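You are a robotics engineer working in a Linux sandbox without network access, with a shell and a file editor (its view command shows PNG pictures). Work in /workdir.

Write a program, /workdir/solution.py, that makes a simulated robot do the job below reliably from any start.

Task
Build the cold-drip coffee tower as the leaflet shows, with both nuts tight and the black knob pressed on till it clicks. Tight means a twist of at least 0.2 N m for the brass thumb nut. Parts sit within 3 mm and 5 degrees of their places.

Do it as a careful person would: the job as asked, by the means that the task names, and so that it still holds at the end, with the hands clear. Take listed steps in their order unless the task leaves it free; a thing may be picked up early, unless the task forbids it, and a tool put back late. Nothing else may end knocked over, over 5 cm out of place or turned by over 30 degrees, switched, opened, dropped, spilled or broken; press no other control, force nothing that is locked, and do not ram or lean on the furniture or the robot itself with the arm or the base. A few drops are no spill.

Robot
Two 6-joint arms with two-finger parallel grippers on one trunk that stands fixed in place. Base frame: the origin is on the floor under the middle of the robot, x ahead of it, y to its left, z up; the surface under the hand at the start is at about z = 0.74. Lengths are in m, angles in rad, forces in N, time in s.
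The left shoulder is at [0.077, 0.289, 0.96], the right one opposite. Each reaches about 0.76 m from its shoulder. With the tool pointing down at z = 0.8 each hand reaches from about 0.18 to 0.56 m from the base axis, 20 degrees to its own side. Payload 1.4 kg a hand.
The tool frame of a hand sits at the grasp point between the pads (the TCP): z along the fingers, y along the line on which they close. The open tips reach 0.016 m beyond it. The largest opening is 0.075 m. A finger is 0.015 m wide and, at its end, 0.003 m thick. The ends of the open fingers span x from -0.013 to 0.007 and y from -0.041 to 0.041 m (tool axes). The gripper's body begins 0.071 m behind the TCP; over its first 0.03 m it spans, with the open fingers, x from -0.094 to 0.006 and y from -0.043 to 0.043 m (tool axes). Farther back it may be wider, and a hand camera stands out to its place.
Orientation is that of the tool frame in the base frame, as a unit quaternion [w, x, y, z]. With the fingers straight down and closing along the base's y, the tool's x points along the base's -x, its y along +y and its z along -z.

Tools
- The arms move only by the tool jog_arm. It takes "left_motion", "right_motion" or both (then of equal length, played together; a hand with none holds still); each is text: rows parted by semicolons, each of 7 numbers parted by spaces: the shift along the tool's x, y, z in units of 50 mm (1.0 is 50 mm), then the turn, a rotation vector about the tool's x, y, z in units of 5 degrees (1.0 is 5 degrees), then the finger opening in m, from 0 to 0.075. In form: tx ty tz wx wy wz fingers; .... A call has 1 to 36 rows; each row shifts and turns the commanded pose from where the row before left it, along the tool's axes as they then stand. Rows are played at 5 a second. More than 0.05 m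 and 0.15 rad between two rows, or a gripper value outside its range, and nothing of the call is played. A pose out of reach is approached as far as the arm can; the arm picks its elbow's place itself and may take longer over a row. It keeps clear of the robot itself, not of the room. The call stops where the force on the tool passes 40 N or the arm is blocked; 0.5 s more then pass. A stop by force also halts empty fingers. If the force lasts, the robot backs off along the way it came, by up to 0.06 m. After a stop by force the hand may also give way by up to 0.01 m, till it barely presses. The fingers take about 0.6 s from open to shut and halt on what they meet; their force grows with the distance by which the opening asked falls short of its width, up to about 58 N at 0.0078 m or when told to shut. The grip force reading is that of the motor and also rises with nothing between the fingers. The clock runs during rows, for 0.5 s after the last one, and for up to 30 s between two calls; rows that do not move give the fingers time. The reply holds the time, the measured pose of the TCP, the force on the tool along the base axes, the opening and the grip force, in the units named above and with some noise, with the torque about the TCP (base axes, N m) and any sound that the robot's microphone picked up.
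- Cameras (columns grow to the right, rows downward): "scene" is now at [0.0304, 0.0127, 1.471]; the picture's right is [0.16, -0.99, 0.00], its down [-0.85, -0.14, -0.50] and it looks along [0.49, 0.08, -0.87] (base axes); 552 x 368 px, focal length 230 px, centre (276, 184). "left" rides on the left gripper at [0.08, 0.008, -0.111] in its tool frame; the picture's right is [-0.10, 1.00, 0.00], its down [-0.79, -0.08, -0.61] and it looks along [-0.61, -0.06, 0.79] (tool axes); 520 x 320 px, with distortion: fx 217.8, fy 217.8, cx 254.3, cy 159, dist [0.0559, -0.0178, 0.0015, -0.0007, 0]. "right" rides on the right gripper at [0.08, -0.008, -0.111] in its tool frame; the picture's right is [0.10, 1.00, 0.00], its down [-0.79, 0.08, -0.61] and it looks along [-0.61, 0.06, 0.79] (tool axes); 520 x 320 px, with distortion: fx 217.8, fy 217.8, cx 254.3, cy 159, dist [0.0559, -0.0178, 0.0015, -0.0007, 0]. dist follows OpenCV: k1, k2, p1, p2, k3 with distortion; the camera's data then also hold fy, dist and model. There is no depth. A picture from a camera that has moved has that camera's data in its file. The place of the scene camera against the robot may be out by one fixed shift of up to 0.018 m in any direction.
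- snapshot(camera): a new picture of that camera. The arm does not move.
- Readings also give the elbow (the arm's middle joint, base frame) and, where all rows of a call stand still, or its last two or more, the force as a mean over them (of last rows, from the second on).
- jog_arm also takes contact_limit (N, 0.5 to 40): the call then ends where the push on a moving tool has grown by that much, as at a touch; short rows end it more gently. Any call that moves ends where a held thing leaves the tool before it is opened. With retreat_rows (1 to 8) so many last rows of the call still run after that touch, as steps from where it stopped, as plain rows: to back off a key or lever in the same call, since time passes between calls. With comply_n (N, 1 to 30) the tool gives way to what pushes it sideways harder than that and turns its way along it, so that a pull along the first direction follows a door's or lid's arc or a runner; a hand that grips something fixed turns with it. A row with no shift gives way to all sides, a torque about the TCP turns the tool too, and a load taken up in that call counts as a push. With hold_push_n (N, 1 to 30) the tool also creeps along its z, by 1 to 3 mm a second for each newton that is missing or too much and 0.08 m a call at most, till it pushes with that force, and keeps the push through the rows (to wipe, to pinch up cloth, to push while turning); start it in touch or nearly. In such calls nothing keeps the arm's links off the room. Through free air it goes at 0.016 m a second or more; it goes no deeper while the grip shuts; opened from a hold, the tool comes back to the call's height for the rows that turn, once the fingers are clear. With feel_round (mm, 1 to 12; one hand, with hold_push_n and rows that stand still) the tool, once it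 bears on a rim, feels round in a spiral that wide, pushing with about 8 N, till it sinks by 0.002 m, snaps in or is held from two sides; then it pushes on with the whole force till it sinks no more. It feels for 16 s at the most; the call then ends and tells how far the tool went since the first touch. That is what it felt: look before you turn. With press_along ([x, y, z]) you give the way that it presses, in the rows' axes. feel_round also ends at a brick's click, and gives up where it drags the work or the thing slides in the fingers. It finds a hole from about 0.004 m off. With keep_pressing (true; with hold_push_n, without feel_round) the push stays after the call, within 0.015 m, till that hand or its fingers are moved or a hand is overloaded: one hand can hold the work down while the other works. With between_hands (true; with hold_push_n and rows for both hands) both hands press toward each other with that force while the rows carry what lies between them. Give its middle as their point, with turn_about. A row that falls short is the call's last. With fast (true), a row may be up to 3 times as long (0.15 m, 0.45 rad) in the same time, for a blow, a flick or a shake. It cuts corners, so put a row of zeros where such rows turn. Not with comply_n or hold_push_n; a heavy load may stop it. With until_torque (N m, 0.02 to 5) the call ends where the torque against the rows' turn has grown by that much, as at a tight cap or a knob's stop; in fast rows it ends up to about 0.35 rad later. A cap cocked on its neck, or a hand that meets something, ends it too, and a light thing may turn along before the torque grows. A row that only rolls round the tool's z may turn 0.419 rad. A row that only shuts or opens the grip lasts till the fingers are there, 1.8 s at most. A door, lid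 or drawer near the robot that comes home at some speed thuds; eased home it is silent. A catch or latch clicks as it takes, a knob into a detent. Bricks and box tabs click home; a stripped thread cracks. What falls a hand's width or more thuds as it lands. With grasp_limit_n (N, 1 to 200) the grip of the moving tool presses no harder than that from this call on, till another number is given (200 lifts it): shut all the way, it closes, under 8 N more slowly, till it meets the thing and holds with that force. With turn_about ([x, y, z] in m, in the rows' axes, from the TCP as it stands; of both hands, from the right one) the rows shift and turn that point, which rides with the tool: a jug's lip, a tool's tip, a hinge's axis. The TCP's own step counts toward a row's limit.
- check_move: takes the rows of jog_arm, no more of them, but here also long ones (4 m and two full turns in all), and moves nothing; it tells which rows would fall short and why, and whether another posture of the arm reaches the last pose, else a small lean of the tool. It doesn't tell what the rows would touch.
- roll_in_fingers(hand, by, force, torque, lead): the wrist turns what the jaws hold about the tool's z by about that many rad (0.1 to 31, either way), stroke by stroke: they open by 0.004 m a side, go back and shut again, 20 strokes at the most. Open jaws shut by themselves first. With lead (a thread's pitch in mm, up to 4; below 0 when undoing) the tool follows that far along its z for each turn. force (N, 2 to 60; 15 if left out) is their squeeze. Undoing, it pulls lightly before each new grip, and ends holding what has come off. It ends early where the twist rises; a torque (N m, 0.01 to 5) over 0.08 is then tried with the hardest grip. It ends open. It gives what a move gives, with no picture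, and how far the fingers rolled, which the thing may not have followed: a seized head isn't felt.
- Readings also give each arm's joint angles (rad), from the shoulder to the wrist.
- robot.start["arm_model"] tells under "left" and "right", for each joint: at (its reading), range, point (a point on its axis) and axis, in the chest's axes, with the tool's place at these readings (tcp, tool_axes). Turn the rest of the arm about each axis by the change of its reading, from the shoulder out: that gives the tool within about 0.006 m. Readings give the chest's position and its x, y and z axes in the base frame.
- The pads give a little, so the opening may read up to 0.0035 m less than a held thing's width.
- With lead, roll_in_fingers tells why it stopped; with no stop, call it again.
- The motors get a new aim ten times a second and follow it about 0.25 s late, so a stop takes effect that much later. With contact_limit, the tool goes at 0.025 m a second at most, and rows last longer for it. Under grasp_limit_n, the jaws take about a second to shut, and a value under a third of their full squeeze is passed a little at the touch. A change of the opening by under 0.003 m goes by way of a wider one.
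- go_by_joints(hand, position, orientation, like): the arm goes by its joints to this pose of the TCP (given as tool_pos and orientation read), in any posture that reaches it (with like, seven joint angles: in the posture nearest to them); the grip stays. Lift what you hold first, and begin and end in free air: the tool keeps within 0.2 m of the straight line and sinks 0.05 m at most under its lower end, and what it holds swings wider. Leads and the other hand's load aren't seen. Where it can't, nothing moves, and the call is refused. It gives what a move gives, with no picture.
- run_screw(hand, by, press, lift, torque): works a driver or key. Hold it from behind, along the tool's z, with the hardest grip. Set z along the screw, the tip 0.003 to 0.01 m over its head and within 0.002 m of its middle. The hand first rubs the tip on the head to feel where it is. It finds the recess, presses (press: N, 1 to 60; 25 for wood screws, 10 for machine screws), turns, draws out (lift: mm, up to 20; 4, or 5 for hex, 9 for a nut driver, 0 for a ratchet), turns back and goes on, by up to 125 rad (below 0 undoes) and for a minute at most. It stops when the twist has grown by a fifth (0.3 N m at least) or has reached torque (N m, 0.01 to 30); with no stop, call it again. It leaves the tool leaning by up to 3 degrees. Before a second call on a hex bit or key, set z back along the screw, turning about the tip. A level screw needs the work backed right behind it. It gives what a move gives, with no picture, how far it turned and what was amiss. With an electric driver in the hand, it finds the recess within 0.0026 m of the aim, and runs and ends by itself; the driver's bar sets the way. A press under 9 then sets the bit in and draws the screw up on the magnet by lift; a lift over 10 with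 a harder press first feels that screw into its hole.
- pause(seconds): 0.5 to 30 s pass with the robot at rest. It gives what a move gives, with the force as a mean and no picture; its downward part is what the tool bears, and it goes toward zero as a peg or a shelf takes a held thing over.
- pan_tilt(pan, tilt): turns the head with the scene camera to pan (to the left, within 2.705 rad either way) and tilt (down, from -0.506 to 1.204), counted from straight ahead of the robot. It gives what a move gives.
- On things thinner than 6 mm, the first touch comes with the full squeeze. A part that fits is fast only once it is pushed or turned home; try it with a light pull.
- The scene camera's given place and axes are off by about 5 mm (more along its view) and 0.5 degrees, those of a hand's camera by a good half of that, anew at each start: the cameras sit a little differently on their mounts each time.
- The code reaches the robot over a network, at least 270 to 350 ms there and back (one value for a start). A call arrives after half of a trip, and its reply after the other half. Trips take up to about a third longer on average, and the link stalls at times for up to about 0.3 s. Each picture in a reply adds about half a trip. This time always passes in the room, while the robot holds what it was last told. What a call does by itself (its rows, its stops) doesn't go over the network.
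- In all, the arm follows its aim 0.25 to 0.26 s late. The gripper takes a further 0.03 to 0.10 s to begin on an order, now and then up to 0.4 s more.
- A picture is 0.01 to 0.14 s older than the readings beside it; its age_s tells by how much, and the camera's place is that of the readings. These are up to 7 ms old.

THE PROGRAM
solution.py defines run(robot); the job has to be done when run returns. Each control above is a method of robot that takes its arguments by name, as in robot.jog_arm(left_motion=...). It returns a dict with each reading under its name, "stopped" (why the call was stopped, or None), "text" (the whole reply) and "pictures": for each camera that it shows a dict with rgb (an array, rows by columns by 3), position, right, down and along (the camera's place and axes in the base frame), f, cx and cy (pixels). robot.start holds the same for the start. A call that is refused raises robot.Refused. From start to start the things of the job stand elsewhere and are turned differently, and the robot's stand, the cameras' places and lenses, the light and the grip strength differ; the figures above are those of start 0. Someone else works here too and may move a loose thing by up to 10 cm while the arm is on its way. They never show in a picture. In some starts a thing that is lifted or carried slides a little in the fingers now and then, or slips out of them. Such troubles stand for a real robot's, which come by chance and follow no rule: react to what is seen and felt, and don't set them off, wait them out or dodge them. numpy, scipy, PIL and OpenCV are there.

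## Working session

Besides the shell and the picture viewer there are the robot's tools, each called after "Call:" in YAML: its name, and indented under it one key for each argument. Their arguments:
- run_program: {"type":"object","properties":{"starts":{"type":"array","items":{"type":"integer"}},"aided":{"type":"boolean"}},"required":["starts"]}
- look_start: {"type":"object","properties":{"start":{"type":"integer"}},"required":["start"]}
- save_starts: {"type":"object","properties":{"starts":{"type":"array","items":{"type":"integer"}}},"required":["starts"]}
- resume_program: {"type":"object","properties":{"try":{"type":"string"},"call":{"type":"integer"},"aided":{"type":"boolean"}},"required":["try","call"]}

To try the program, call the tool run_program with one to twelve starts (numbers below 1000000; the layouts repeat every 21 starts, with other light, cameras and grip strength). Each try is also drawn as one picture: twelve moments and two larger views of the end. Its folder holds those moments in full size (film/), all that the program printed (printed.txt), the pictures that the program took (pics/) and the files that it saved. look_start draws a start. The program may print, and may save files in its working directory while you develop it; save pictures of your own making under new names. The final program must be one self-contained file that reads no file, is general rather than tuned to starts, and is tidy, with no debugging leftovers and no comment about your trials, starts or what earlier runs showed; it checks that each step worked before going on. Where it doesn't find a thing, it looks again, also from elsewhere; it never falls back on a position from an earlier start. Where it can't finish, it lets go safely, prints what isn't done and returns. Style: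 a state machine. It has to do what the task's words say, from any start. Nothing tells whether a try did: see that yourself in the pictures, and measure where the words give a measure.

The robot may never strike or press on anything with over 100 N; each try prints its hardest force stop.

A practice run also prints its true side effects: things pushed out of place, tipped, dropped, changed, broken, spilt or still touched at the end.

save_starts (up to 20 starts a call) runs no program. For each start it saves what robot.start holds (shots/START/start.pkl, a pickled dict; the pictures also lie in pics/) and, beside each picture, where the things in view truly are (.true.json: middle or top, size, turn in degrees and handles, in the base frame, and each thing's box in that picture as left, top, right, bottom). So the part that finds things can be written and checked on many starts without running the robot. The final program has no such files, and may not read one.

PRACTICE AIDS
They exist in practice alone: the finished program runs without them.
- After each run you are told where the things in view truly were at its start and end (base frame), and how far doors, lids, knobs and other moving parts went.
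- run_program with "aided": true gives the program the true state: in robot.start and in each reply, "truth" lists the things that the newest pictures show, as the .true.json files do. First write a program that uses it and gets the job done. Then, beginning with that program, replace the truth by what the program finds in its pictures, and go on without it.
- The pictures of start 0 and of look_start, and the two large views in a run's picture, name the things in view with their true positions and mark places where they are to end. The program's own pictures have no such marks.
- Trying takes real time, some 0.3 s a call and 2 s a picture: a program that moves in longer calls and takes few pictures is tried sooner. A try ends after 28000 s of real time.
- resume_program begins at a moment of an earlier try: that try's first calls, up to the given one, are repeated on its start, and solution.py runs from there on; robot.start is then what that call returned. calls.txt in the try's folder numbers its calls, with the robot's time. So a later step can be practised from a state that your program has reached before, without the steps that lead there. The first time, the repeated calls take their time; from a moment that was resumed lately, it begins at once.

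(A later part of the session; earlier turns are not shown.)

Call:
run_program:
  starts: [22,23,24]
  aided: true

```text
start 22: the program ran to its end; ended at 134 s after 57 calls; force stops 0; side effects: ct carafe is still touched; picture: runs/017_start22/film.png
truly, at the start (base frame, m): tower base middle [0.366, 0.067, 0.857], turned -101.0 degrees; cork mat middle [0.235, 0.088, 0.745], turned -81.0 degrees; glass carafe middle [0.354, -0.156, 0.769], turned -77.0 degrees; white funnel lid middle [0.238, -0.046, 0.747], turned -79.0 degrees; wooden pillar middle [0.489, -0.069, 0.793], turned -81.0 degrees; wooden pillar middle [0.496, -0.117, 0.793], turned -81.0 degrees; wooden pillar middle [0.536, -0.062, 0.793], turned -81.0 degrees; wooden pillar middle [0.544, -0.109, 0.793], turned -81.0 degrees; tower shelf middle [0.483, 0.073, 0.745], turned -94.0 degrees; black collar middle [0.25, 0.182, 0.748], turned 81.0 degrees; tower shelf middle [0.502, 0.266, 0.745], turned -73.0 degrees; black collar middle [0.215, 0.28, 0.748], turned 39.0 degrees; amber grounds cylinder middle [0.373, 0.257, 0.773], turned -168.0 degrees; ceramic filter disc middle [0.294, 0.251, 0.761], turned 180.0 degrees; steel drip dish middle [0.223, 0.376, 0.747], turned -90.0 degrees; blue water flask middle [0.394, 0.372, 0.779], turned -97.0 degrees
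truly, at the end (base frame, m): tower base middle [0.366, 0.067, 0.857], turned -101.0 degrees; cork mat middle [0.365, 0.068, 0.763], turned 52.0 degrees; glass carafe middle [0.355, -0.156, 0.797], turned -77.0 degrees; white funnel lid middle [0.238, -0.046, 0.747], turned -79.0 degrees; wooden pillar middle [0.489, -0.069, 0.793], turned -81.0 degrees; wooden pillar middle [0.496, -0.117, 0.793], turned -81.0 degrees; wooden pillar middle [0.536, -0.062, 0.793], turned -81.0 degrees; wooden pillar middle [0.544, -0.109, 0.793], turned -81.0 degrees; tower shelf middle [0.483, 0.073, 0.745], turned -94.0 degrees; black collar middle [0.25, 0.182, 0.748], turned 81.0 degrees; tower shelf middle [0.502, 0.266, 0.745], turned -73.0 degrees; black collar middle [0.215, 0.28, 0.748], turned 39.0 degrees; amber grounds cylinder middle [0.373, 0.257, 0.773], turned -168.0 degrees; ceramic filter disc middle [0.294, 0.251, 0.761], turned 180.0 degrees; steel drip dish middle [0.223, 0.376, 0.747], turned -90.0 degrees; blue water flask middle [0.394, 0.372, 0.779], turned -97.0 degrees
<run_path>.Trouble: no clear route for the right arm

start 23: the program ran to its end; ended at 69 s after 28 calls; force stops 0; side effects: ct mat is still touched; picture: runs/017_start23/film.png
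truly, at the start (base frame, m): tower base middle [0.382, 0.078, 0.857], turned -95.0 degrees; cork mat middle [0.272, 0.096, 0.745], turned -72.0 degrees; glass carafe middle [0.384, -0.104, 0.769], turned -91.0 degrees; white funnel lid middle [0.269, -0.02, 0.747], turned -88.0 degrees; wooden pillar middle [0.478, -0.097, 0.793], turned -71.0 degrees; wooden pillar middle [0.494, -0.143, 0.793], turned -71.0 degrees; wooden pillar middle [0.523, -0.082, 0.793], turned -71.0 degrees; wooden pillar middle [0.539, -0.127, 0.793], turned -71.0 degrees; tower shelf middle [0.528, 0.055, 0.745], turned -78.0 degrees; black collar middle [0.216, 0.179, 0.748], turned -96.0 degrees; tower shelf middle [0.508, 0.244, 0.745], turned -70.0 degrees; black collar middle [0.215, 0.248, 0.748], turned -93.0 degrees; amber grounds cylinder middle [0.348, 0.275, 0.773], turned 58.0 degrees; ceramic filter disc middle [0.466, 0.387, 0.761], turned -107.0 degrees; steel drip dish middle [0.217, 0.336, 0.747], turned 90.0 degrees; blue water flask middle [0.291, 0.384, 0.779], turned -92.0 degrees
truly, at the end (base frame, m): tower base middle [0.382, 0.078, 0.857], turned -95.0 degrees; cork mat middle [0.306, 0.084, 0.904], turned -31.0 degrees; glass carafe middle [0.384, -0.104, 0.769], turned -91.0 degrees; white funnel lid middle [0.269, -0.02, 0.747], turned -88.0 degrees; wooden pillar middle [0.478, -0.097, 0.793], turned -71.0 degrees; wooden pillar middle [0.494, -0.143, 0.793], turned -71.0 degrees; wooden pillar middle [0.523, -0.082, 0.793], turned -71.0 degrees; wooden pillar middle [0.539, -0.127, 0.793], turned -71.0 degrees; tower shelf middle [0.528, 0.055, 0.745], turned -78.0 degrees; black collar middle [0.216, 0.179, 0.748], turned -96.0 degrees; tower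 shelf middle [0.508, 0.244, 0.745], turned -70.0 degrees; black collar middle [0.215, 0.248, 0.748], turned -93.0 degrees; amber grounds cylinder middle [0.348, 0.275, 0.773], turned 58.0 degrees; ceramic filter disc middle [0.466, 0.387, 0.761], turned -107.0 degrees; steel drip dish middle [0.217, 0.336, 0.747], turned 90.0 degrees; blue water flask middle [0.291, 0.384, 0.779], turned -92.0 degrees
<run_path>.Trouble: no clear route for the left arm

start 24: the program ran to its end; ended at 70 s after 29 calls; force stops 0; side effects: ct mat is still touched; picture: runs/017_start24/film.png
truly, at the start (base frame, m): tower base middle [0.439, 0.087, 0.857], turned -88.0 degrees; cork mat middle [0.323, 0.045, 0.745], turned -76.0 degrees; glass carafe middle [0.394, -0.055, 0.769], turned -83.0 degrees; white funnel lid middle [0.287, -0.057, 0.747], turned -86.0 degrees; wooden pillar middle [0.495, -0.066, 0.793], turned -101.0 degrees; wooden pillar middle [0.486, -0.113, 0.793], turned -101.0 degrees; wooden pillar middle [0.542, -0.075, 0.793], turned -101.0 degrees; wooden pillar middle [0.533, -0.122, 0.793], turned -101.0 degrees; tower shelf middle [0.591, 0.052, 0.745], turned -83.0 degrees; black collar middle [0.312, 0.141, 0.748], turned -36.0 degrees; tower shelf middle [0.588, 0.28, 0.745], turned 76.0 degrees; black collar middle [0.284, 0.28, 0.748], turned -178.0 degrees; amber grounds cylinder middle [0.448, 0.419, 0.773], turned -38.0 degrees; ceramic filter disc middle [0.492, 0.234, 0.761], turned 171.0 degrees; steel drip dish middle [0.347, 0.364, 0.747], turned 8.0 degrees; blue water flask middle [0.379, 0.245, 0.779], turned -170.0 degrees
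truly, at the end (base frame, m): tower base middle [0.439, 0.087, 0.857], turned -88.0 degrees; cork mat middle [0.361, 0.083, 0.902], turned -33.0 degrees; glass carafe middle [0.394, -0.055, 0.769], turned -83.0 degrees; white funnel lid middle [0.287, -0.057, 0.747], turned -86.0 degrees; wooden pillar middle [0.495, -0.066, 0.793], turned -101.0 degrees; wooden pillar middle [0.486, -0.113, 0.793], turned -101.0 degrees; wooden pillar middle [0.542, -0.075, 0.793], turned -101.0 degrees; wooden pillar middle [0.533, -0.122, 0.793], turned -101.0 degrees; tower shelf middle [0.591, 0.052, 0.745], turned -83.0 degrees; black collar middle [0.312, 0.141, 0.748], turned -36.0 degrees; tower shelf middle [0.588, 0.28, 0.745], turned 76.0 degrees; black collar middle [0.284, 0.28, 0.748], turned -178.0 degrees; amber grounds cylinder middle [0.448, 0.419, 0.773], turned -38.0 degrees; ceramic filter disc middle [0.492, 0.234, 0.761], turned 171.0 degrees; steel drip dish middle [0.347, 0.364, 0.747], turned 8.0 degrees; blue water flask middle [0.379, 0.245, 0.779], turned -170.0 degrees
<run_path>.Trouble: no clear route for the left arm
```

```bash
cd /workdir; ls; wc -l src/* dev/*.py; cat dev/x.py; cat dev/harness.py; cat dev/st.py
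```

```text
dev
pics
runs
shots
solution.py
src
start0
tmp
   197 src/a_math.py
   196 src/b_shapes.py
    92 src/c_parts.py
   118 src/d_view.py
   357 src/e_world.py
   203 src/f_find.py
   179 src/g_room.py
   159 src/h_arm.py
   199 src/i_plan.py
   355 src/j_build.py
  2055 dev/S.py
    12 dev/an1.py
    34 dev/an2.py
    14 dev/an3.py
    23 dev/an4.py
    18 dev/an5.py
    12 dev/an6.py
    52 dev/ba.py
    84 dev/ba2.py
     9 dev/build.py
    18 dev/col.py
    12 dev/crop.py
     5 dev/data.py
    17 dev/e1.py
    25 dev/e2.py
    36 dev/e3.py
    25 dev/e4.py
    26 dev/e5.py
    60 dev/fing.py
    29 dev/fr.py
   161 dev/geo.py
    80 dev/harness.py
    55 dev/kin.py
    29 dev/leaf.py
    28 dev/ov0.py
    11 dev/plot.py
    29 dev/shapes0.py
    23 dev/show.py
    43 dev/shp.py
    37 dev/shp2.py
    10 dev/st.py
    11 dev/t1.py
    31 dev/t2.py
    46 dev/t3.py
    14 dev/t4.py
    16 dev/t5.py
    12 dev/top.py
    26 dev/tri.py
    50 dev/viz.py
    17 dev/wr.py
     1 dev/x.py
    34 dev/xlib.py
  5385 total
UNTIL=lambda b,s: s=='choose' and b.jobs[12].body is not None


import pickle, time, traceback, os, sys
np.set_printoptions(precision=1, suppress=True, linewidth=200)
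class Tap:
    def __init__(s, robot):
        s.r, s.start, s.Refused, s.calls, s.time, s.rec = robot, robot.start, robot.Refused, 0, 0, [('start', {}, robot.start)]
    def __getattr__(s, name):
        f = getattr(s.r, name)
        def g(**kw):
            r = f(**kw); s.calls += 1; s.time = r.get('time', s.time)
            s.rec.append((name, kw, {k: v for k, v in r.items() if k != 'pictures'}))
            if 'text' in r and name != 'snapshot':
                odd = [l for l in r['text'].split('\n') if not l.startswith(('left_', 'right_', 'time', 'chest', 'head', 'left joints', 'right joints'))]
                if odd: note('   REPLY', odd)
            return r
        return g
TAP = None
def note(*words):
    f = lambda w: '%.2f' % w if isinstance(w, (float, np.floating)) else str(w)
    with open('drive.txt' if words[0] == 'DRIVE' else 'log.txt', 'a') as out: out.write('%d %.0f ' % (TAP.calls, TAP.time) + ' '.join(map(f, words)) + '\n')
_see = World.see
def see(w, v, only=None):
    res = _see(w, v, only)
    if only: return res
    dots = {}
    for b, s in res.items(): dots[(b.kind, b.slot)] = (v.project(w.pose(b).outward(s.X)).astype(np.float32), s.fit)
    os.makedirs('see', exist_ok=True)
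    pickle.dump((v.camera, cv2.imencode('.png', v.rgb)[1], dots), open('see/%04d_%s.pkl' % (v.number, v.camera), 'wb'))
    return res
World.see = see
_view = World.view
def view(w, camera, picture):
    v = _view(w, camera, picture); v.number = TAP.calls; v.picture = picture; return v
World.view = view
def dump(b, state):
    e = b.eyes; keep = b.robot, e.views, e.seen; b.robot = e.robot = None; e.views, e.seen = [], {}
    for a in b.arms.values(): a.robot = None; a.reply = {k: v for k, v in a.reply.items() if k not in ('pictures', 'truth')}
    os.makedirs('state', exist_ok=True)
    import io
    class P(pickle.Pickler):
        def persistent_id(s, o):
            if isinstance(o, type) and o.__name__ in globals() and globals()[o.__name__] is o and o.__module__ == __name__: return ('c', o.__name__)
            if isinstance(o, list) and o and hasattr(o[0], 'solid'):
                for k, v in SHAPES.items():
                    if v is o: return ('s', k)
            if isinstance(o, Grip): return ('g', next(k for k, v in GRIPS.items() if v is o)) if o in GRIPS.values() else None
    P(open('state/%04d_%s.pkl' % (TAP.calls, state), 'wb')).dump(b)
    b.robot, e.views, e.seen = keep; e.robot = b.robot
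    for a in b.arms.values(): a.robot = b.robot
def load(path, robot):
    class U(pickle.Unpickler):
        def persistent_load(s, i): return {'c': globals(), 's': SHAPES, 'g': GRIPS}[i[0]][i[1]]
    b = U(open(path, 'rb')).load(); b.robot = b.eyes.robot = robot
    for a in b.arms.values(): a.robot = robot
    for job, new in zip(b.jobs, leaflet_jobs()): job.__dict__.update({**new.__dict__, **{k: v for k, v in job.__dict__.items() if k not in ('place', 'entry', 'grip', 'host')}})
    return b
def begin(robot):
    global TAP
    TAP = Tap(robot)
    if RESUME:
        import glob
        path = sorted(glob.glob('/workdir/runs/%s/state/%04d_%s.pkl' % RESUME))[0]; TAP.calls = RESUME[1]
        b = load(path, TAP); return b, getattr(b, path[:-4].split('/')[-1][5:])
    b = Builder(TAP); return b, b.survey
def run(robot):
    b, state = begin(robot); t = time.time()
    try:
        state = PREPARE(b) or state
        while state:
            dump(b, state.__name__)
            if UNTIL(b, state.__name__): break
            state = b.step(state) if hasattr(b, 'step') else state()
    except Exception:
        note(traceback.format_exc()); print(traceback.format_exc().split('\n')[-2][:200])
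    finally:
        note('END real %.0f cpu %.0f' % (time.time() - t, time.process_time())); pickle.dump(TAP.rec[1:], open('rec.pkl', 'wb'))
RESUME = None
UNTIL = lambda b, state: False
PREPARE = lambda b: None
"""offline loading of state dumps"""
import S,pickle,glob,time
from S import *
np.set_printoptions(precision=2,suppress=True,linewidth=200)
def load(run,call,state='*'):
    path=sorted(glob.glob('/workdir/runs/%s*/state/%04d_%s.pkl'%(run,call,state)))[0]
    class U(pickle.Unpickler):
        def persistent_load(s,i): return {'c':vars(S),'s':SHAPES,'g':GRIPS}[i[0]][i[1]]
    b=U(open(path,'rb')).load()
    return b
```

```bash
cd /workdir; cat src/a_math.py src/b_shapes.py src/c_parts.py
```

```text
"""Builds the cold-drip coffee tower.

One Kalman filter holds the arms' calibration and the pose of every part; it is fed by fitting the parts'
outlines to the pictures. A planner picks hand and grasp for each part, and a state machine takes the parts
through grasp, carry, seat and check in the leaflet's order. Lengths are in m, except in the shape tables (mm).
"""
import os

os.environ.setdefault("OPENBLAS_NUM_THREADS", "1")

import cv2
import numpy as np
from scipy.sparse.csgraph import dijkstra
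from scipy.spatial import ConvexHull
from scipy.spatial.transform import Rotation

cv2.setNumThreads(1)

MM = 1e-3
DEG = np.pi / 180
TABLE_Z = 0.74
UP = np.array([0.0, 0.0, 1.0])
SIDE = {"left": 1, "right": -1}
OTHER = {"left": "right", "right": "left"}


class Trouble(Exception):
    """A step did not work as meant."""


# ---------------------------------------------------------------- frames

def norm(v):
    return np.linalg.norm(v, axis=-1)


def unit(v):
    return v / np.maximum(norm(v), 1e-12)[..., None]


def rot(vector):
    return Rotation.from_rotvec(vector).as_matrix()


def rotvec(R):
    return Rotation.from_matrix(R).as_rotvec()


def turn(axis, angle):
    """Rotation matrices about a coordinate axis (0, 1, 2) for one angle or many."""
    c, s = np.cos(angle), np.sin(angle)
    i, j = (axis + 1) % 3, (axis + 2) % 3
    R = np.zeros(np.shape(angle) + (3, 3))
    R[..., axis, axis] = 1
    R[..., i, i] = R[..., j, j] = c
    R[..., j, i], R[..., i, j] = s, -s
    return R


def wrap(angle, period=2 * np.pi):
    return (angle + period / 2) % period - period / 2


class Pose:
    """A rigid frame, or a stack of them."""

    def __init__(self, p=(0, 0, 0), R=np.eye(3)):
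        self.p, self.R = np.array(p, float), np.array(R, float)
        if self.p.shape[:-1] != self.R.shape[:-2]:
            self.p, self.R = self.p + 0 * self.R[..., 0], self.R + 0 * self.p[..., None]

    def __matmul__(self, other):
        return Pose(self.p + (self.R @ other.p[..., None])[..., 0], self.R @ other.R)

    def __getitem__(self, i):
        return Pose(self.p[i], self.R[i])

    def inverse(self):
        Rt = np.swapaxes(self.R, -1, -2)
        return Pose(-(Rt @ self.p[..., None])[..., 0], Rt)

    def outward(self, X):
        return X @ np.swapaxes(self.R, -1, -2) + self.p[..., None, :]

    def inward(self, X):
        return (X - self.p) @ self.R

    def shifted(self, by):
        return Pose(self.p + by, self.R)

    @property
    def yaw(self):
        return np.arctan2(self.R[..., 1, 0], self.R[..., 0, 0])

    @property
    def tilt(self):
        return np.arccos(np.clip(self.R[..., 2, 2], -1, 1))


def stack(poses):
    return Pose([pose.p for pose in poses], [pose.R for pose in poses])


def blend(a, b, shares):
    """Poses on the straight way from a to b."""
    shares = np.asarray(shares)[:, None]
    return Pose(a.p + shares * (b.p - a.p), rot(shares * rotvec(b.R @ a.R.T)) @ a.R)


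def join(stacks):
    return Pose(np.concatenate([poses.p for poses in stacks]), np.concatenate([poses.R for poses in stacks]))


def way(a, b):
    """Distance between poses, with a turn counted as the way of a point 0.2 m out."""
    cosine = ((a.R * b.R).sum((-1, -2)) - 1) / 2
    return np.hypot(norm(a.p - b.p), 0.2 * np.arccos(np.clip(cosine, -1, 1)))


def standing(x, y, yaw=0.0):
    return Pose((x, y, TABLE_Z), turn(2, yaw))


def aim(yaw, pitch):
    """Tool axes with a level closing line and the fingers leaning by pitch from straight down toward yaw."""
    return turn(2, yaw) @ turn(1, -np.asarray(pitch)) @ np.diag([-1.0, 1.0, -1.0])


# ---------------------------------------------------------------- kinematics

Q_LOW = np.array([-2.583, -1.536, 0.035, -1.536, 0.035, -2.059])
Q_HIGH = np.array([3.019, 2.059, 3.054, 1.536, 3.107, 2.059])
FLANGE = np.array([[0.0, 0, 1], [0, 1, 0], [-1, 0, 0]])
UPPER_ARM, FOREARM, FOREARM_BEND, WRIST = 0.264, np.hypot(0.245, 0.06), np.arctan2(0.06, 0.245), 0.074
TCP_AHEAD, TCP_ASIDE = 0.1663, 0.044


def shoulder(hand):
    return np.array([0.06, 0.3 * SIDE[hand], 0.96])


def chain(hand, q):
    """The tool's pose, and a point on each joint's axis with its direction."""
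    q, s = np.asarray(q), SIDE[hand]
    R1 = turn(2, -s * q[..., 0])
    R2 = R1 @ turn(1, q[..., 1])
    R3 = R2 @ turn(1, q[..., 2] - np.pi / 2)
    R4 = R3 @ turn(1, q[..., 3])
    R5 = R4 @ turn(2, s * (q[..., 4] - np.pi / 2))
    R6 = R5 @ turn(0, -s * q[..., 5])
    steps = [0 * R1[..., 0] + shoulder(hand), 0.02 * R1[..., 0], UPPER_ARM * R2[..., 2],
             R3 @ [0.245, 0, 0.06], WRIST * R4[..., 0], 0 * R1[..., 0]]
    points = np.cumsum(np.stack(steps, -2), -2)
    axes = np.stack([-s * R1[..., 2], R1[..., 1], R1[..., 1], R1[..., 1], s * R4[..., 2], -s * R5[..., 0]], -2)
    return Pose(points[..., 5, :] + R6 @ [TCP_AHEAD, 0, -TCP_ASIDE], R6 @ FLANGE), points, axes


def forward(hand, q):
    return chain(hand, q)[0]


def inverse(hand, tool):
    """Joint angles with the elbow up; NaN where the pose is out of reach."""
    s = SIDE[hand]
    w = tool.p - TCP_AHEAD * tool.R[..., 2] - TCP_ASIDE * tool.R[..., 0] - shoulder(hand)
    yaw = np.arctan2(w[..., 1], w[..., 0])
    M = turn(2, -yaw) @ tool.R @ FLANGE.T
    swing, dip = np.arcsin(np.clip(M[..., 1, 0], -1, 1)), np.arctan2(-M[..., 2, 0], M[..., 0, 0])
    roll = np.arctan2(-M[..., 1, 2], M[..., 1, 1])
    r, z = np.hypot(w[..., 0], w[..., 1]) - 0.02 - WRIST * np.cos(dip), w[..., 2] + WRIST * np.sin(dip)
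    span = np.hypot(r, z)
    cosine = (UPPER_ARM ** 2 + span ** 2 - FOREARM ** 2) / (2 * UPPER_ARM * span)
    lean = np.arctan2(r, z) - np.arccos(np.where(abs(cosine) <= 1, cosine, np.nan))
    fore = np.arctan2(UPPER_ARM * np.cos(lean) - z, r - UPPER_ARM * np.sin(lean)) + FOREARM_BEND
    return np.stack([-s * yaw, lean, fore - lean + np.pi / 2, dip - fore, np.pi / 2 + s * swing, -s * roll], -1)


def joint_room(q):
    """How far the joints are from their stops, and the elbow from stretched; negative when out of reach."""
    room = np.minimum(q - Q_LOW, Q_HIGH - q).min(-1)
    room = np.minimum(room, q[..., 2] - FOREARM_BEND - 0.25)
    return np.where(np.isnan(room), -1.0, room)


def jacobian(hand, q, point):
    """Shift of a point that rides with the tool, and the tool's turn, for each joint."""
    _, points, axes = chain(hand, q)
    return np.vstack([np.cross(axes, point - points).T, axes.T])


def gravity_torque(hand, q):
    tool, points, axes = chain(hand, q)
    centres = np.concatenate([(points[..., 1:4, :] + points[..., 2:5, :]) / 2, points[..., 4:5, :],
                              tool.outward(np.array([[-0.04, 0, -0.1]]))], -2)
    weights = 9.81 * np.array([1.3, 1.0, 0.45, 0.4, 0.7]) * (np.arange(1, 6) >= np.arange(6)[:, None])
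    moments = np.cross(weights @ centres - weights.sum(1)[:, None] * points, -UP)
    return (moments * axes).sum(-1)


# ---------------------------------------------------------------- shapes
# A piece tells its outline from a viewpoint (edges), what it covers (hides) and how far points are from it.

NO_EDGES = (np.zeros((0, 3)),) * 3


def line_samples(a, b, step):
    count = int(np.clip(norm(b - a) / step, 1, 40))
    return a + (np.arange(count)[:, None] + 0.5) / count * (b - a)


class Turned:
    """A solid of revolution from rows (r, z, mark), anticlockwise in the r-z plane.

    Mark 1 is a crease that shows, 0 shows in outline only, -1 is not used for fitting.
    """

    def __init__(self, rows, at=(0, 0), solid=True):
        rows = np.array(rows, float)
        self.at, self.v, self.mark, self.solid = np.array([*at, 0.0]) * MM, rows[:, :2] * MM, rows[:, 2], solid
        run = np.diff(self.v, axis=0)
        self.normal = unit(np.c_[run[:, 1], -run[:, 0]])
        self.low, self.high, self.radius = self.v[:, 1].min(), self.v[:, 1].max(), self.v[:, 0].max()
        self.centre = self.at + UP * (self.low + self.high) / 2
        self.bound = np.hypot(self.radius, (self.high - self.low) / 2)
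        self.field = None

    def edges(self, eye, step):
        """Points on the outline with their tangents and outward normals."""
        e = eye - self.at
        rings = np.nonzero((self.mark >= 0) & (self.v[:, 0] > 0))[0]
        counts = np.clip(2 * np.pi * self.v[rings, 0] / step, 8, 72).astype(int)
        j = np.repeat(rings, counts)
        angle = np.concatenate([np.arange(n) * 2 * np.pi / n for n in counts]) + j
        u = np.c_[np.cos(angle), np.sin(angle), 0 * angle]
        r, z = self.v[j].T
        sight = np.c_[u @ e - r, e[2] - z]
        before, after = self.normal[np.maximum(j - 1, 0)], self.normal[np.minimum(j, len(self.normal) - 1)]
        first, second = (sight * before).sum(1) > 0, (sight * after).sum(1) > 0
        keep = np.where(self.mark[j] > 0, first | second, first ^ second)
        mean = unit(before + after)
        out = [((u * r[:, None] + UP * z[:, None])[keep], np.cross(UP, u)[keep],
                (u * mean[:, :1] + UP * mean[:, 1:])[keep])]
        for k in np.nonzero((self.normal[:, 0] > 0.2) & (self.mark[:-1] >= 0) & (self.mark[1:] >= 0))[0]:
            (r0, z0), (r1, z1), (nr, nz) = self.v[k], self.v[k + 1], self.normal[k]
            cosine = (r0 - nz * (e[2] - z0) / nr) / max(np.hypot(e[0], e[1]), 1e-6)
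            for sign in (1, -1) if abs(cosine) < 1 else ():
                angle = np.arctan2(e[1], e[0]) + sign * np.arccos(cosine)
                u = np.array([np.cos(angle), np.sin(angle), 0])
                a, b = u * r0 + UP * z0, u * r1 + UP * z1
                X = line_samples(a, b, step)
                out.append((X, 0 * X + unit(b - a), 0 * X + u * nr + UP * nz))
        X, tangent, normal = (np.concatenate(column) for column in zip(*out))
        return X + self.at, tangent, normal

    def hides(self, X, eye):
        P, D = (X - self.at)[:, None, :], (eye - X)[:, None, :]
        r0, z0 = self.v[:-1].T
        dr, dz = np.diff(self.v, axis=0).T
        rise = np.where(abs(D[..., 2]) < 1e-7, 1e-7, D[..., 2])
        t0, t1 = (z0 - P[..., 2]) / rise, np.where(abs(dz) < 1e-6, 1e-6, dz) / rise
        ax, ay, bx, by = P[..., 0] + t0 * D[..., 0], P[..., 1] + t0 * D[..., 1], t1 * D[..., 0], t1 * D[..., 1]
        a, b, c = bx * bx + by * by - dr * dr, ax * bx + ay * by - r0 * dr, ax * ax + ay * ay - r0 * r0
        square = b * b - a * c
        root, a = np.sqrt(np.maximum(square, 0)), np.where(abs(a) < 1e-18, 1e-18, a)
        hit = np.zeros(square.shape, bool)
        for s in ((root - b) / a, (-root - b) / a):
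            t = t0 + s * t1
            hit |= (square > 0) & (s >= 0) & (s <= 1) & (t > 0) & (t < 1)
        return hit.any(1)

    def distance(self, X):
        cell, rim = 0.5 * MM, 0.004
        if self.field is None:
            outline = np.vstack([self.v, self.v[:1]]) if self.v[0, 0] > 0 else np.vstack([self.v, self.v[::-1] * [-1, 1]])
            outline = outline.astype(np.float32) / cell
            self.field = cell * np.array([[-cv2.pointPolygonTest(outline, (r, z), True)
                                           for z in np.arange(self.low - rim, self.high + rim + cell, cell) / cell]
                                          for r in np.arange(0, self.radius + rim + cell, cell) / cell])
        r, z = np.hypot(X[..., 0] - self.at[0], X[..., 1] - self.at[1]), X[..., 2]
        rc, zc = np.minimum(r, self.radius + rim), np.clip(z, self.low - rim, self.high + rim)
        near = self.field[(rc / cell + 0.5).astype(int), ((zc - self.low + rim) / cell + 0.5).astype(int)]
        return np.maximum(near, np.where((r > rc) | (z != zc), np.hypot(
            np.maximum(r - self.radius, 0), np.maximum(np.maximum(z - self.high, self.low - z), 0)), -1))

    def skin(self, step):
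        out = []
        for a, b in zip(self.v[:-1], self.v[1:]):
            for r, z in [a, *line_samples(a, b, step)]:
                angle = np.linspace(0, 2 * np.pi, int(2 * np.pi * r / step) + 3, endpoint=False)
                out.append(np.c_[r * np.cos(angle), r * np.sin(angle), 0 * angle + z])
        return np.vstack(out) + self.at


class Block:
    """The convex hull of some corners; lines lists the pairs of corners whose edge is fitted."""

    solid = True

    def __init__(self, corners, lines=(), holes=()):
        self.v, self.lines, self.holes = np.array(corners, float) * MM, lines, np.array(holes, float) * MM
        self.hull = ConvexHull(self.v)
        self.planes = self.hull.equations[np.unique(self.hull.equations.round(6), axis=0, return_index=True)[1]]
        self.centre = (self.v.min(0) + self.v.max(0)) / 2
        self.bound = norm(self.v - self.centre).max()
        self.touching = abs(self.v @ self.planes[:, :3].T + self.planes[:, 3]) < 1e-6

    def edges(self, eye, step):
        out = [NO_EDGES]
        facing = self.planes @ [*eye, 1] > 0
        for i, j in self.lines:
            faces = self.touching[i] & self.touching[j]
            if (facing & faces).any():
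                X = line_samples(self.v[i], self.v[j], step)
                out.append((X, 0 * X + unit(self.v[j] - self.v[i]), 0 * X + unit(self.planes[faces, :3].sum(0))))
        return tuple(np.concatenate(column) for column in zip(*out))

    def hides(self, X, eye):
        a, b = X @ self.planes[:, :3].T + self.planes[:, 3], self.planes @ [*eye, 1]
        t = a / np.where(abs(a - b) < 1e-12, 1e-12, a - b)
        enter, leave = np.where((a > 0) & (b <= 0), t, 0).max(1), np.where((a <= 0) & (b > 0), t, 1).min(1)
        return ~((a > 0) & (b > 0)).any(1) & (enter < leave)

    def distance(self, X):
        gap = (X @ self.planes[:, :3].T + self.planes[:, 3]).max(-1)
        for x, r in self.holes:
            gap = np.maximum(gap, r - np.hypot(X[..., 0] - x, X[..., 1]))
        return gap

    def skin(self, step):
        """Points on the surface, closest together along the edges."""
        out = [self.v]
        for i, j in zip(*np.nonzero(np.triu(self.touching.astype(int) @ self.touching.T >= 2, 1))):
            out.append(line_samples(self.v[i], self.v[j], step / 2))
        for a, b, c in self.v[self.hull.simplices]:
            n = int(max(norm(b - a), norm(c - a), norm(c - b)) / step) + 1
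            s, t = np.nonzero(np.add.outer(np.arange(n), np.arange(n)) < n)
            out.append(a + np.outer(s + 0.3, b - a) / n + np.outer(t + 0.3, c - a) / n)
        X = np.vstack(out)
        edge_count = len(X) - sum(len(face) for face in out[-len(self.hull.simplices):])
        thinned = np.unique(np.round(X[edge_count:] / step), axis=0, return_index=True)[1]
        return np.vstack([X[:edge_count], X[edge_count:][thinned]])


class Wires:
    """Straight edges that are fitted and cover nothing."""

    solid = False

    def __init__(self, ends):
        self.v = np.array(ends, float).reshape(-1, 2, 3) * MM

    def edges(self, eye, step):
        runs = [(line_samples(a, b, step), unit(b - a)) for a, b in self.v]
        X = np.vstack([run for run, _ in runs])
        return X, np.vstack([0 * run + along for run, along in runs]), 0 * X


class Limb:
    """A capsule between two points, in m."""

    solid = True

    def __init__(self, a, b, radius):
        self.a, self.run, self.radius = a, b - a, radius
        self.centre, self.bound = (a + b) / 2, norm(b - a) / 2 + radius

    def edges(self, eye, step):
        return NO_EDGES

    def hides(self, X, eye):
        ray = (eye - X)[:, None, :]
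        beads = line_samples(self.a, self.a + self.run, self.radius / 2)[None] - X[:, None, :]
        t = np.clip((beads * ray).sum(2) / (ray * ray).sum(2), 0, 1)
        return (norm(beads - t[..., None] * ray) < self.radius).any(1)

    def distance(self, X):
        t = np.clip((X - self.a) @ self.run / (self.run @ self.run), 0, 1)
        return norm(X - self.a - t[..., None] * self.run) - self.radius

    def beads(self):
        return np.vstack([self.a, line_samples(self.a, self.a + self.run, self.radius / 2), self.a + self.run])


def slab(length, width, low, high, at=(0, 0), fitted="top foot corners", holes=()):
    corners = [(at[0] + x * length / 2, at[1] + y * width / 2, z)
               for z in (low, high) for x, y in ((-1, -1), (1, -1), (1, 1), (-1, 1))]
    lines = {"foot": [(i, (i + 1) % 4) for i in range(4)], "top": [(i + 4, (i + 1) % 4 + 4) for i in range(4)],
             "corners": [(i, i + 4) for i in range(4)]}
    return Block(corners, [line for name in fitted.split() for line in lines[name]], holes)


def bore(radius, low, high, at=(0, 0)):
    return Turned([(radius + 1, high, -1), (radius, high, 1), (radius, low, -1)], at, solid=False)


# ---------------------------------------------------------------- the parts and the robot's own body

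ROD_X, ROD_TOP, BASE_TOP = 60, 234, 18
PEGS = [(-24, -24), (24, -24), (-24, 24), (24, 24)]
SOCKET, SOCKET_TOP, RACK_TOP = (60.7, 0), 38, 8

SHAPES = {
    "base": [slab(158.5, 92.5, 7, 17.7, fitted="top"), slab(160, 92.5, 7, 16, fitted="foot"),
             slab(163, 95, 1.5, 5, fitted="foot"), Turned([(34.5, 18, 1), (34.5, 23, 1), (31, 23, 1), (31, 18, 1)]),
             *[Turned([(0, 18, -1), (4, 18, 0), (4, 231, 0), (2.5, ROD_TOP, 0), (0, ROD_TOP, -1)], (x, 0))
               for x in (-ROD_X, ROD_X)]],
    "cork": [Turned([(0, 0, -1), (29.8, 0, 0), (29.8, 9.2, 1), (0, 10, -1)])],
    "carafe": [Turned([(0, 0, -1), (29, 1, 1), (29, 57.5, 1), (26.5, 57.5, 0), (26.5, 4, -1), (0, 4, -1)])],
    "funnel": [Turned([(8, 0, -1), (24, 0, -1), (24, 6, -1), (28.7, 6, 1), (29, 14.5, 1), (25, 15, -1), (7.7, 3.3, 1),
                       (8, 0, -1)])],
    "pillar": [Turned([(4.6, 0, -1), (8.8, 0, 1), (8.8, 89.5, 1), (4.6, 89.8, 1), (4.6, 0, -1)])],
    "shelf": [slab(152, 58.4, 0, 9.8, holes=[(0, 19.2), (-ROD_X, 4.5), (ROD_X, 4.5)]), bore(19.2, 0, 9.8),
              bore(4.5, 0, 9.8, (-ROD_X, 0)), bore(4.5, 0, 9.8, (ROD_X, 0))],
    "collar": [Turned([(16, 0, -1), (18.5, 0, -1), (18.5, 7.8, -1), (24.8, 7.8, 1), (24.8, 15.7, 1), (16.6, 16, 1),
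                       (16, 0, -1)])],
    "amber": [Turned([(0, 0, -1), (12, 0, 1), (12, 16, -1), (26, 17.5, 1), (26, 65.5, 1), (23.7, 65.5, 0),
                      (23.7, 20, -1), (0, 20, -1)])],
    "filter": [Turned([(0, 0, -1), (21.4, 0, 0), (21.4, 5, 1), (3, 5, -1), (3, 31, -1), (5.8, 31, 0), (6, 42.5, 1),
                       (0, 43, -1)])],
    "dish": [Turned([(8, 0, -1), (21, 0, -1), (21, 5.3, -1), (25.7, 5.3, 1), (26, 13.5, 1), (22, 14, -1), (8.7, 2.7, 1),
                     (8, 0, -1)])],
    "flask": [Turned([(0, 0, -1), (12, 0, 1), (12, 16, -1), (29, 17, 1), (29, 77.5, 1), (26.8, 77.5, 0),
                      (26.8, 20, -1), (0, 20, -1)])],
    "lid": [Turned([(6, 0, -1), (24, 0, -1), (24, 5.2, -1), (29, 5.2, 0), (29, 11.8, 1), (6.2, 12.1, 1), (6, 0, -1)])],
    "nut": [Turned([(4, 0, -1), (13, 1.5, 0), (13, 12.3, 1), (3.9, 12.5, 1), (4, 0, -1)])],
    "knob": [Turned([(0, 0, -1), (8.4, 0, 1), (9.5, 6.3, 0), (11.7, 13.2, 0), (11.6, 22.8, 0), (8.6, 26.8, 0),
                     (4, 27.8, 0), (0, 28, -1)])],
    "needle": [Turned([(0, -25, -1), (2.5, -25, -1), (2.5, 0, -1), (7, 0, 0), (7, 4.5, 1), (3, 4.5, 0), (3, 54.5, 0),
                       (5.6, 54.5, 0), (5.6, 66, 1), (3.2, 66, 0), (3.2, 78, 0), (1.8, 80, 0), (0, 80, -1)])],
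    "rack": [slab(114.5, 84.5, 1, 7.5, (16.2, 0)),
             Turned([(0, RACK_TOP, -1), (8.5, RACK_TOP, 0), (8.5, SOCKET_TOP, 0), (0, SOCKET_TOP, -1)], SOCKET)],
    "leaflet": [Block([(x, y, z) for x in (-210.5, 210.5) for y, z in ((3, 0), (0, 4), (148, 260), (152, 0))],
                      [(1, 5), (1, 2), (5, 6), (2, 6)])],
}


def finger_section(z, far, near, thickness):
    return [(x, y, z) for x in (far, near) for y in (0, thickness)]


def mirrored(corners, side):
    return np.array(corners, float) * [1, side, 1]


FINGER_SECTIONS = [finger_section(16, -4, 7.5, 2.5), finger_section(0, -18, 8, 4), finger_section(-16, -28, 8.3, 6.5),
                   finger_section(-40, -48, 8.4, 16.5), finger_section(-51, -86, 8.5, 22),
                   finger_section(-67, -88, 8.5, 23)]
SLIDERS = {"slider": [(x, y, z) for x in (-2, 10) for y in (-35, 23) for z in (-66, -76)],
           "plain": [(x, y, z) for x in (-98, -86) for y in (-35, 23) for z in (-66, -76)]}
FINGER_WIRES = {
    "plain": [(-39.2, 0, -32.7), (-18.2, 0, -1.4), (-13.2, 0, 4.6), (-6.7, 0, 12.1), (8.5, 21.7, -53.3),
              (8.4, 7.3, -18.8), (8.1, 5.0, -9.6), (8.0, 2.5, 5.5), (7.1, 22.0, -64.7), (-4.4, 19.1, -66.7)],
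    "slider": [(-33.7, 0, -27.6), (-17.8, 0, 0.4), (-14.0, 0, 4.9), (-7.5, 0, 12.4), (8.3, 22.5, -53.9),
               (8.4, 7.7, -19.0), (8.1, 5.5, -9.8), (8.0, 2.8, 5.2), (6.6, 23.0, -55.5), (6.0, 23.5, -67.4),
               (9.7, -28.9, -66.4), (9.9, -12.9, -66.6), (8.3, -34.7, -75.3), (5.1, -35.0, -71.1)],
}
PALM = Block([(x, y, z) for x in (-94, 7) for y in (-43, 43) for z in (-71, -101)])
MOTOR = Limb(np.array([-0.044, 0, -0.11]), np.array([-0.044, 0, -0.18]), 0.033)
PLATE = Block([(x, y, z) for x in (-110, 155) for y in (-425, 425) for z in (780, 850)])
TRUNK = [PLATE, Limb(np.array([-0.01, 0, 0.85]), np.array([-0.01, 0, 1.4]), 0.04),
         *[Limb(shoulder(hand) - 0.1 * UP, shoulder(hand), 0.055) for hand in SIDE]]


def finger_pieces(side, kind):
    blocks = [a + b for a, b in zip(FINGER_SECTIONS, FINGER_SECTIONS[1:])] + [SLIDERS[kind]]
    return [Block(mirrored(corners, side)) for corners in blocks] + [Wires(mirrored(FINGER_WIRES[kind], side))]


def hand_pieces(hand):
    lens = np.array([0.08, 0.008 * SIDE[hand], -0.111])
    back = lens + [0.007, 0, -0.009]
    return [PALM, MOTOR, Limb(back - [0, 0.001, 0], back + [0, 0.001, 0], 0.021),
            Limb(back, np.array([0, 0, -0.12]), 0.01)]


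def arm_limbs(hand, q):
    """Capsules (a, b, radius) around the upper arm, the forearm and the wrist with its motors."""
    _, points, axes = chain(hand, q)
    base, elbow, wrist, neck = (points[..., i, :] for i in (1, 2, 3, 4))
    across, outward = axes[..., 3, :], SIDE[hand] * axes[..., 4, :]
    knee = elbow + 0.05 * np.cross(unit(wrist - elbow), across)
    motor = neck + 0.062 * outward
    return [(base, elbow, 0.055), (elbow, knee, 0.055), (knee, wrist + 0.1 * (knee - wrist), 0.046),
            (wrist - 0.02 * across, wrist + 0.02 * across, 0.036), (wrist, neck, 0.036),
            (motor, motor + 0.3 * (wrist - neck), 0.042), (wrist, motor, 0.036)]
```

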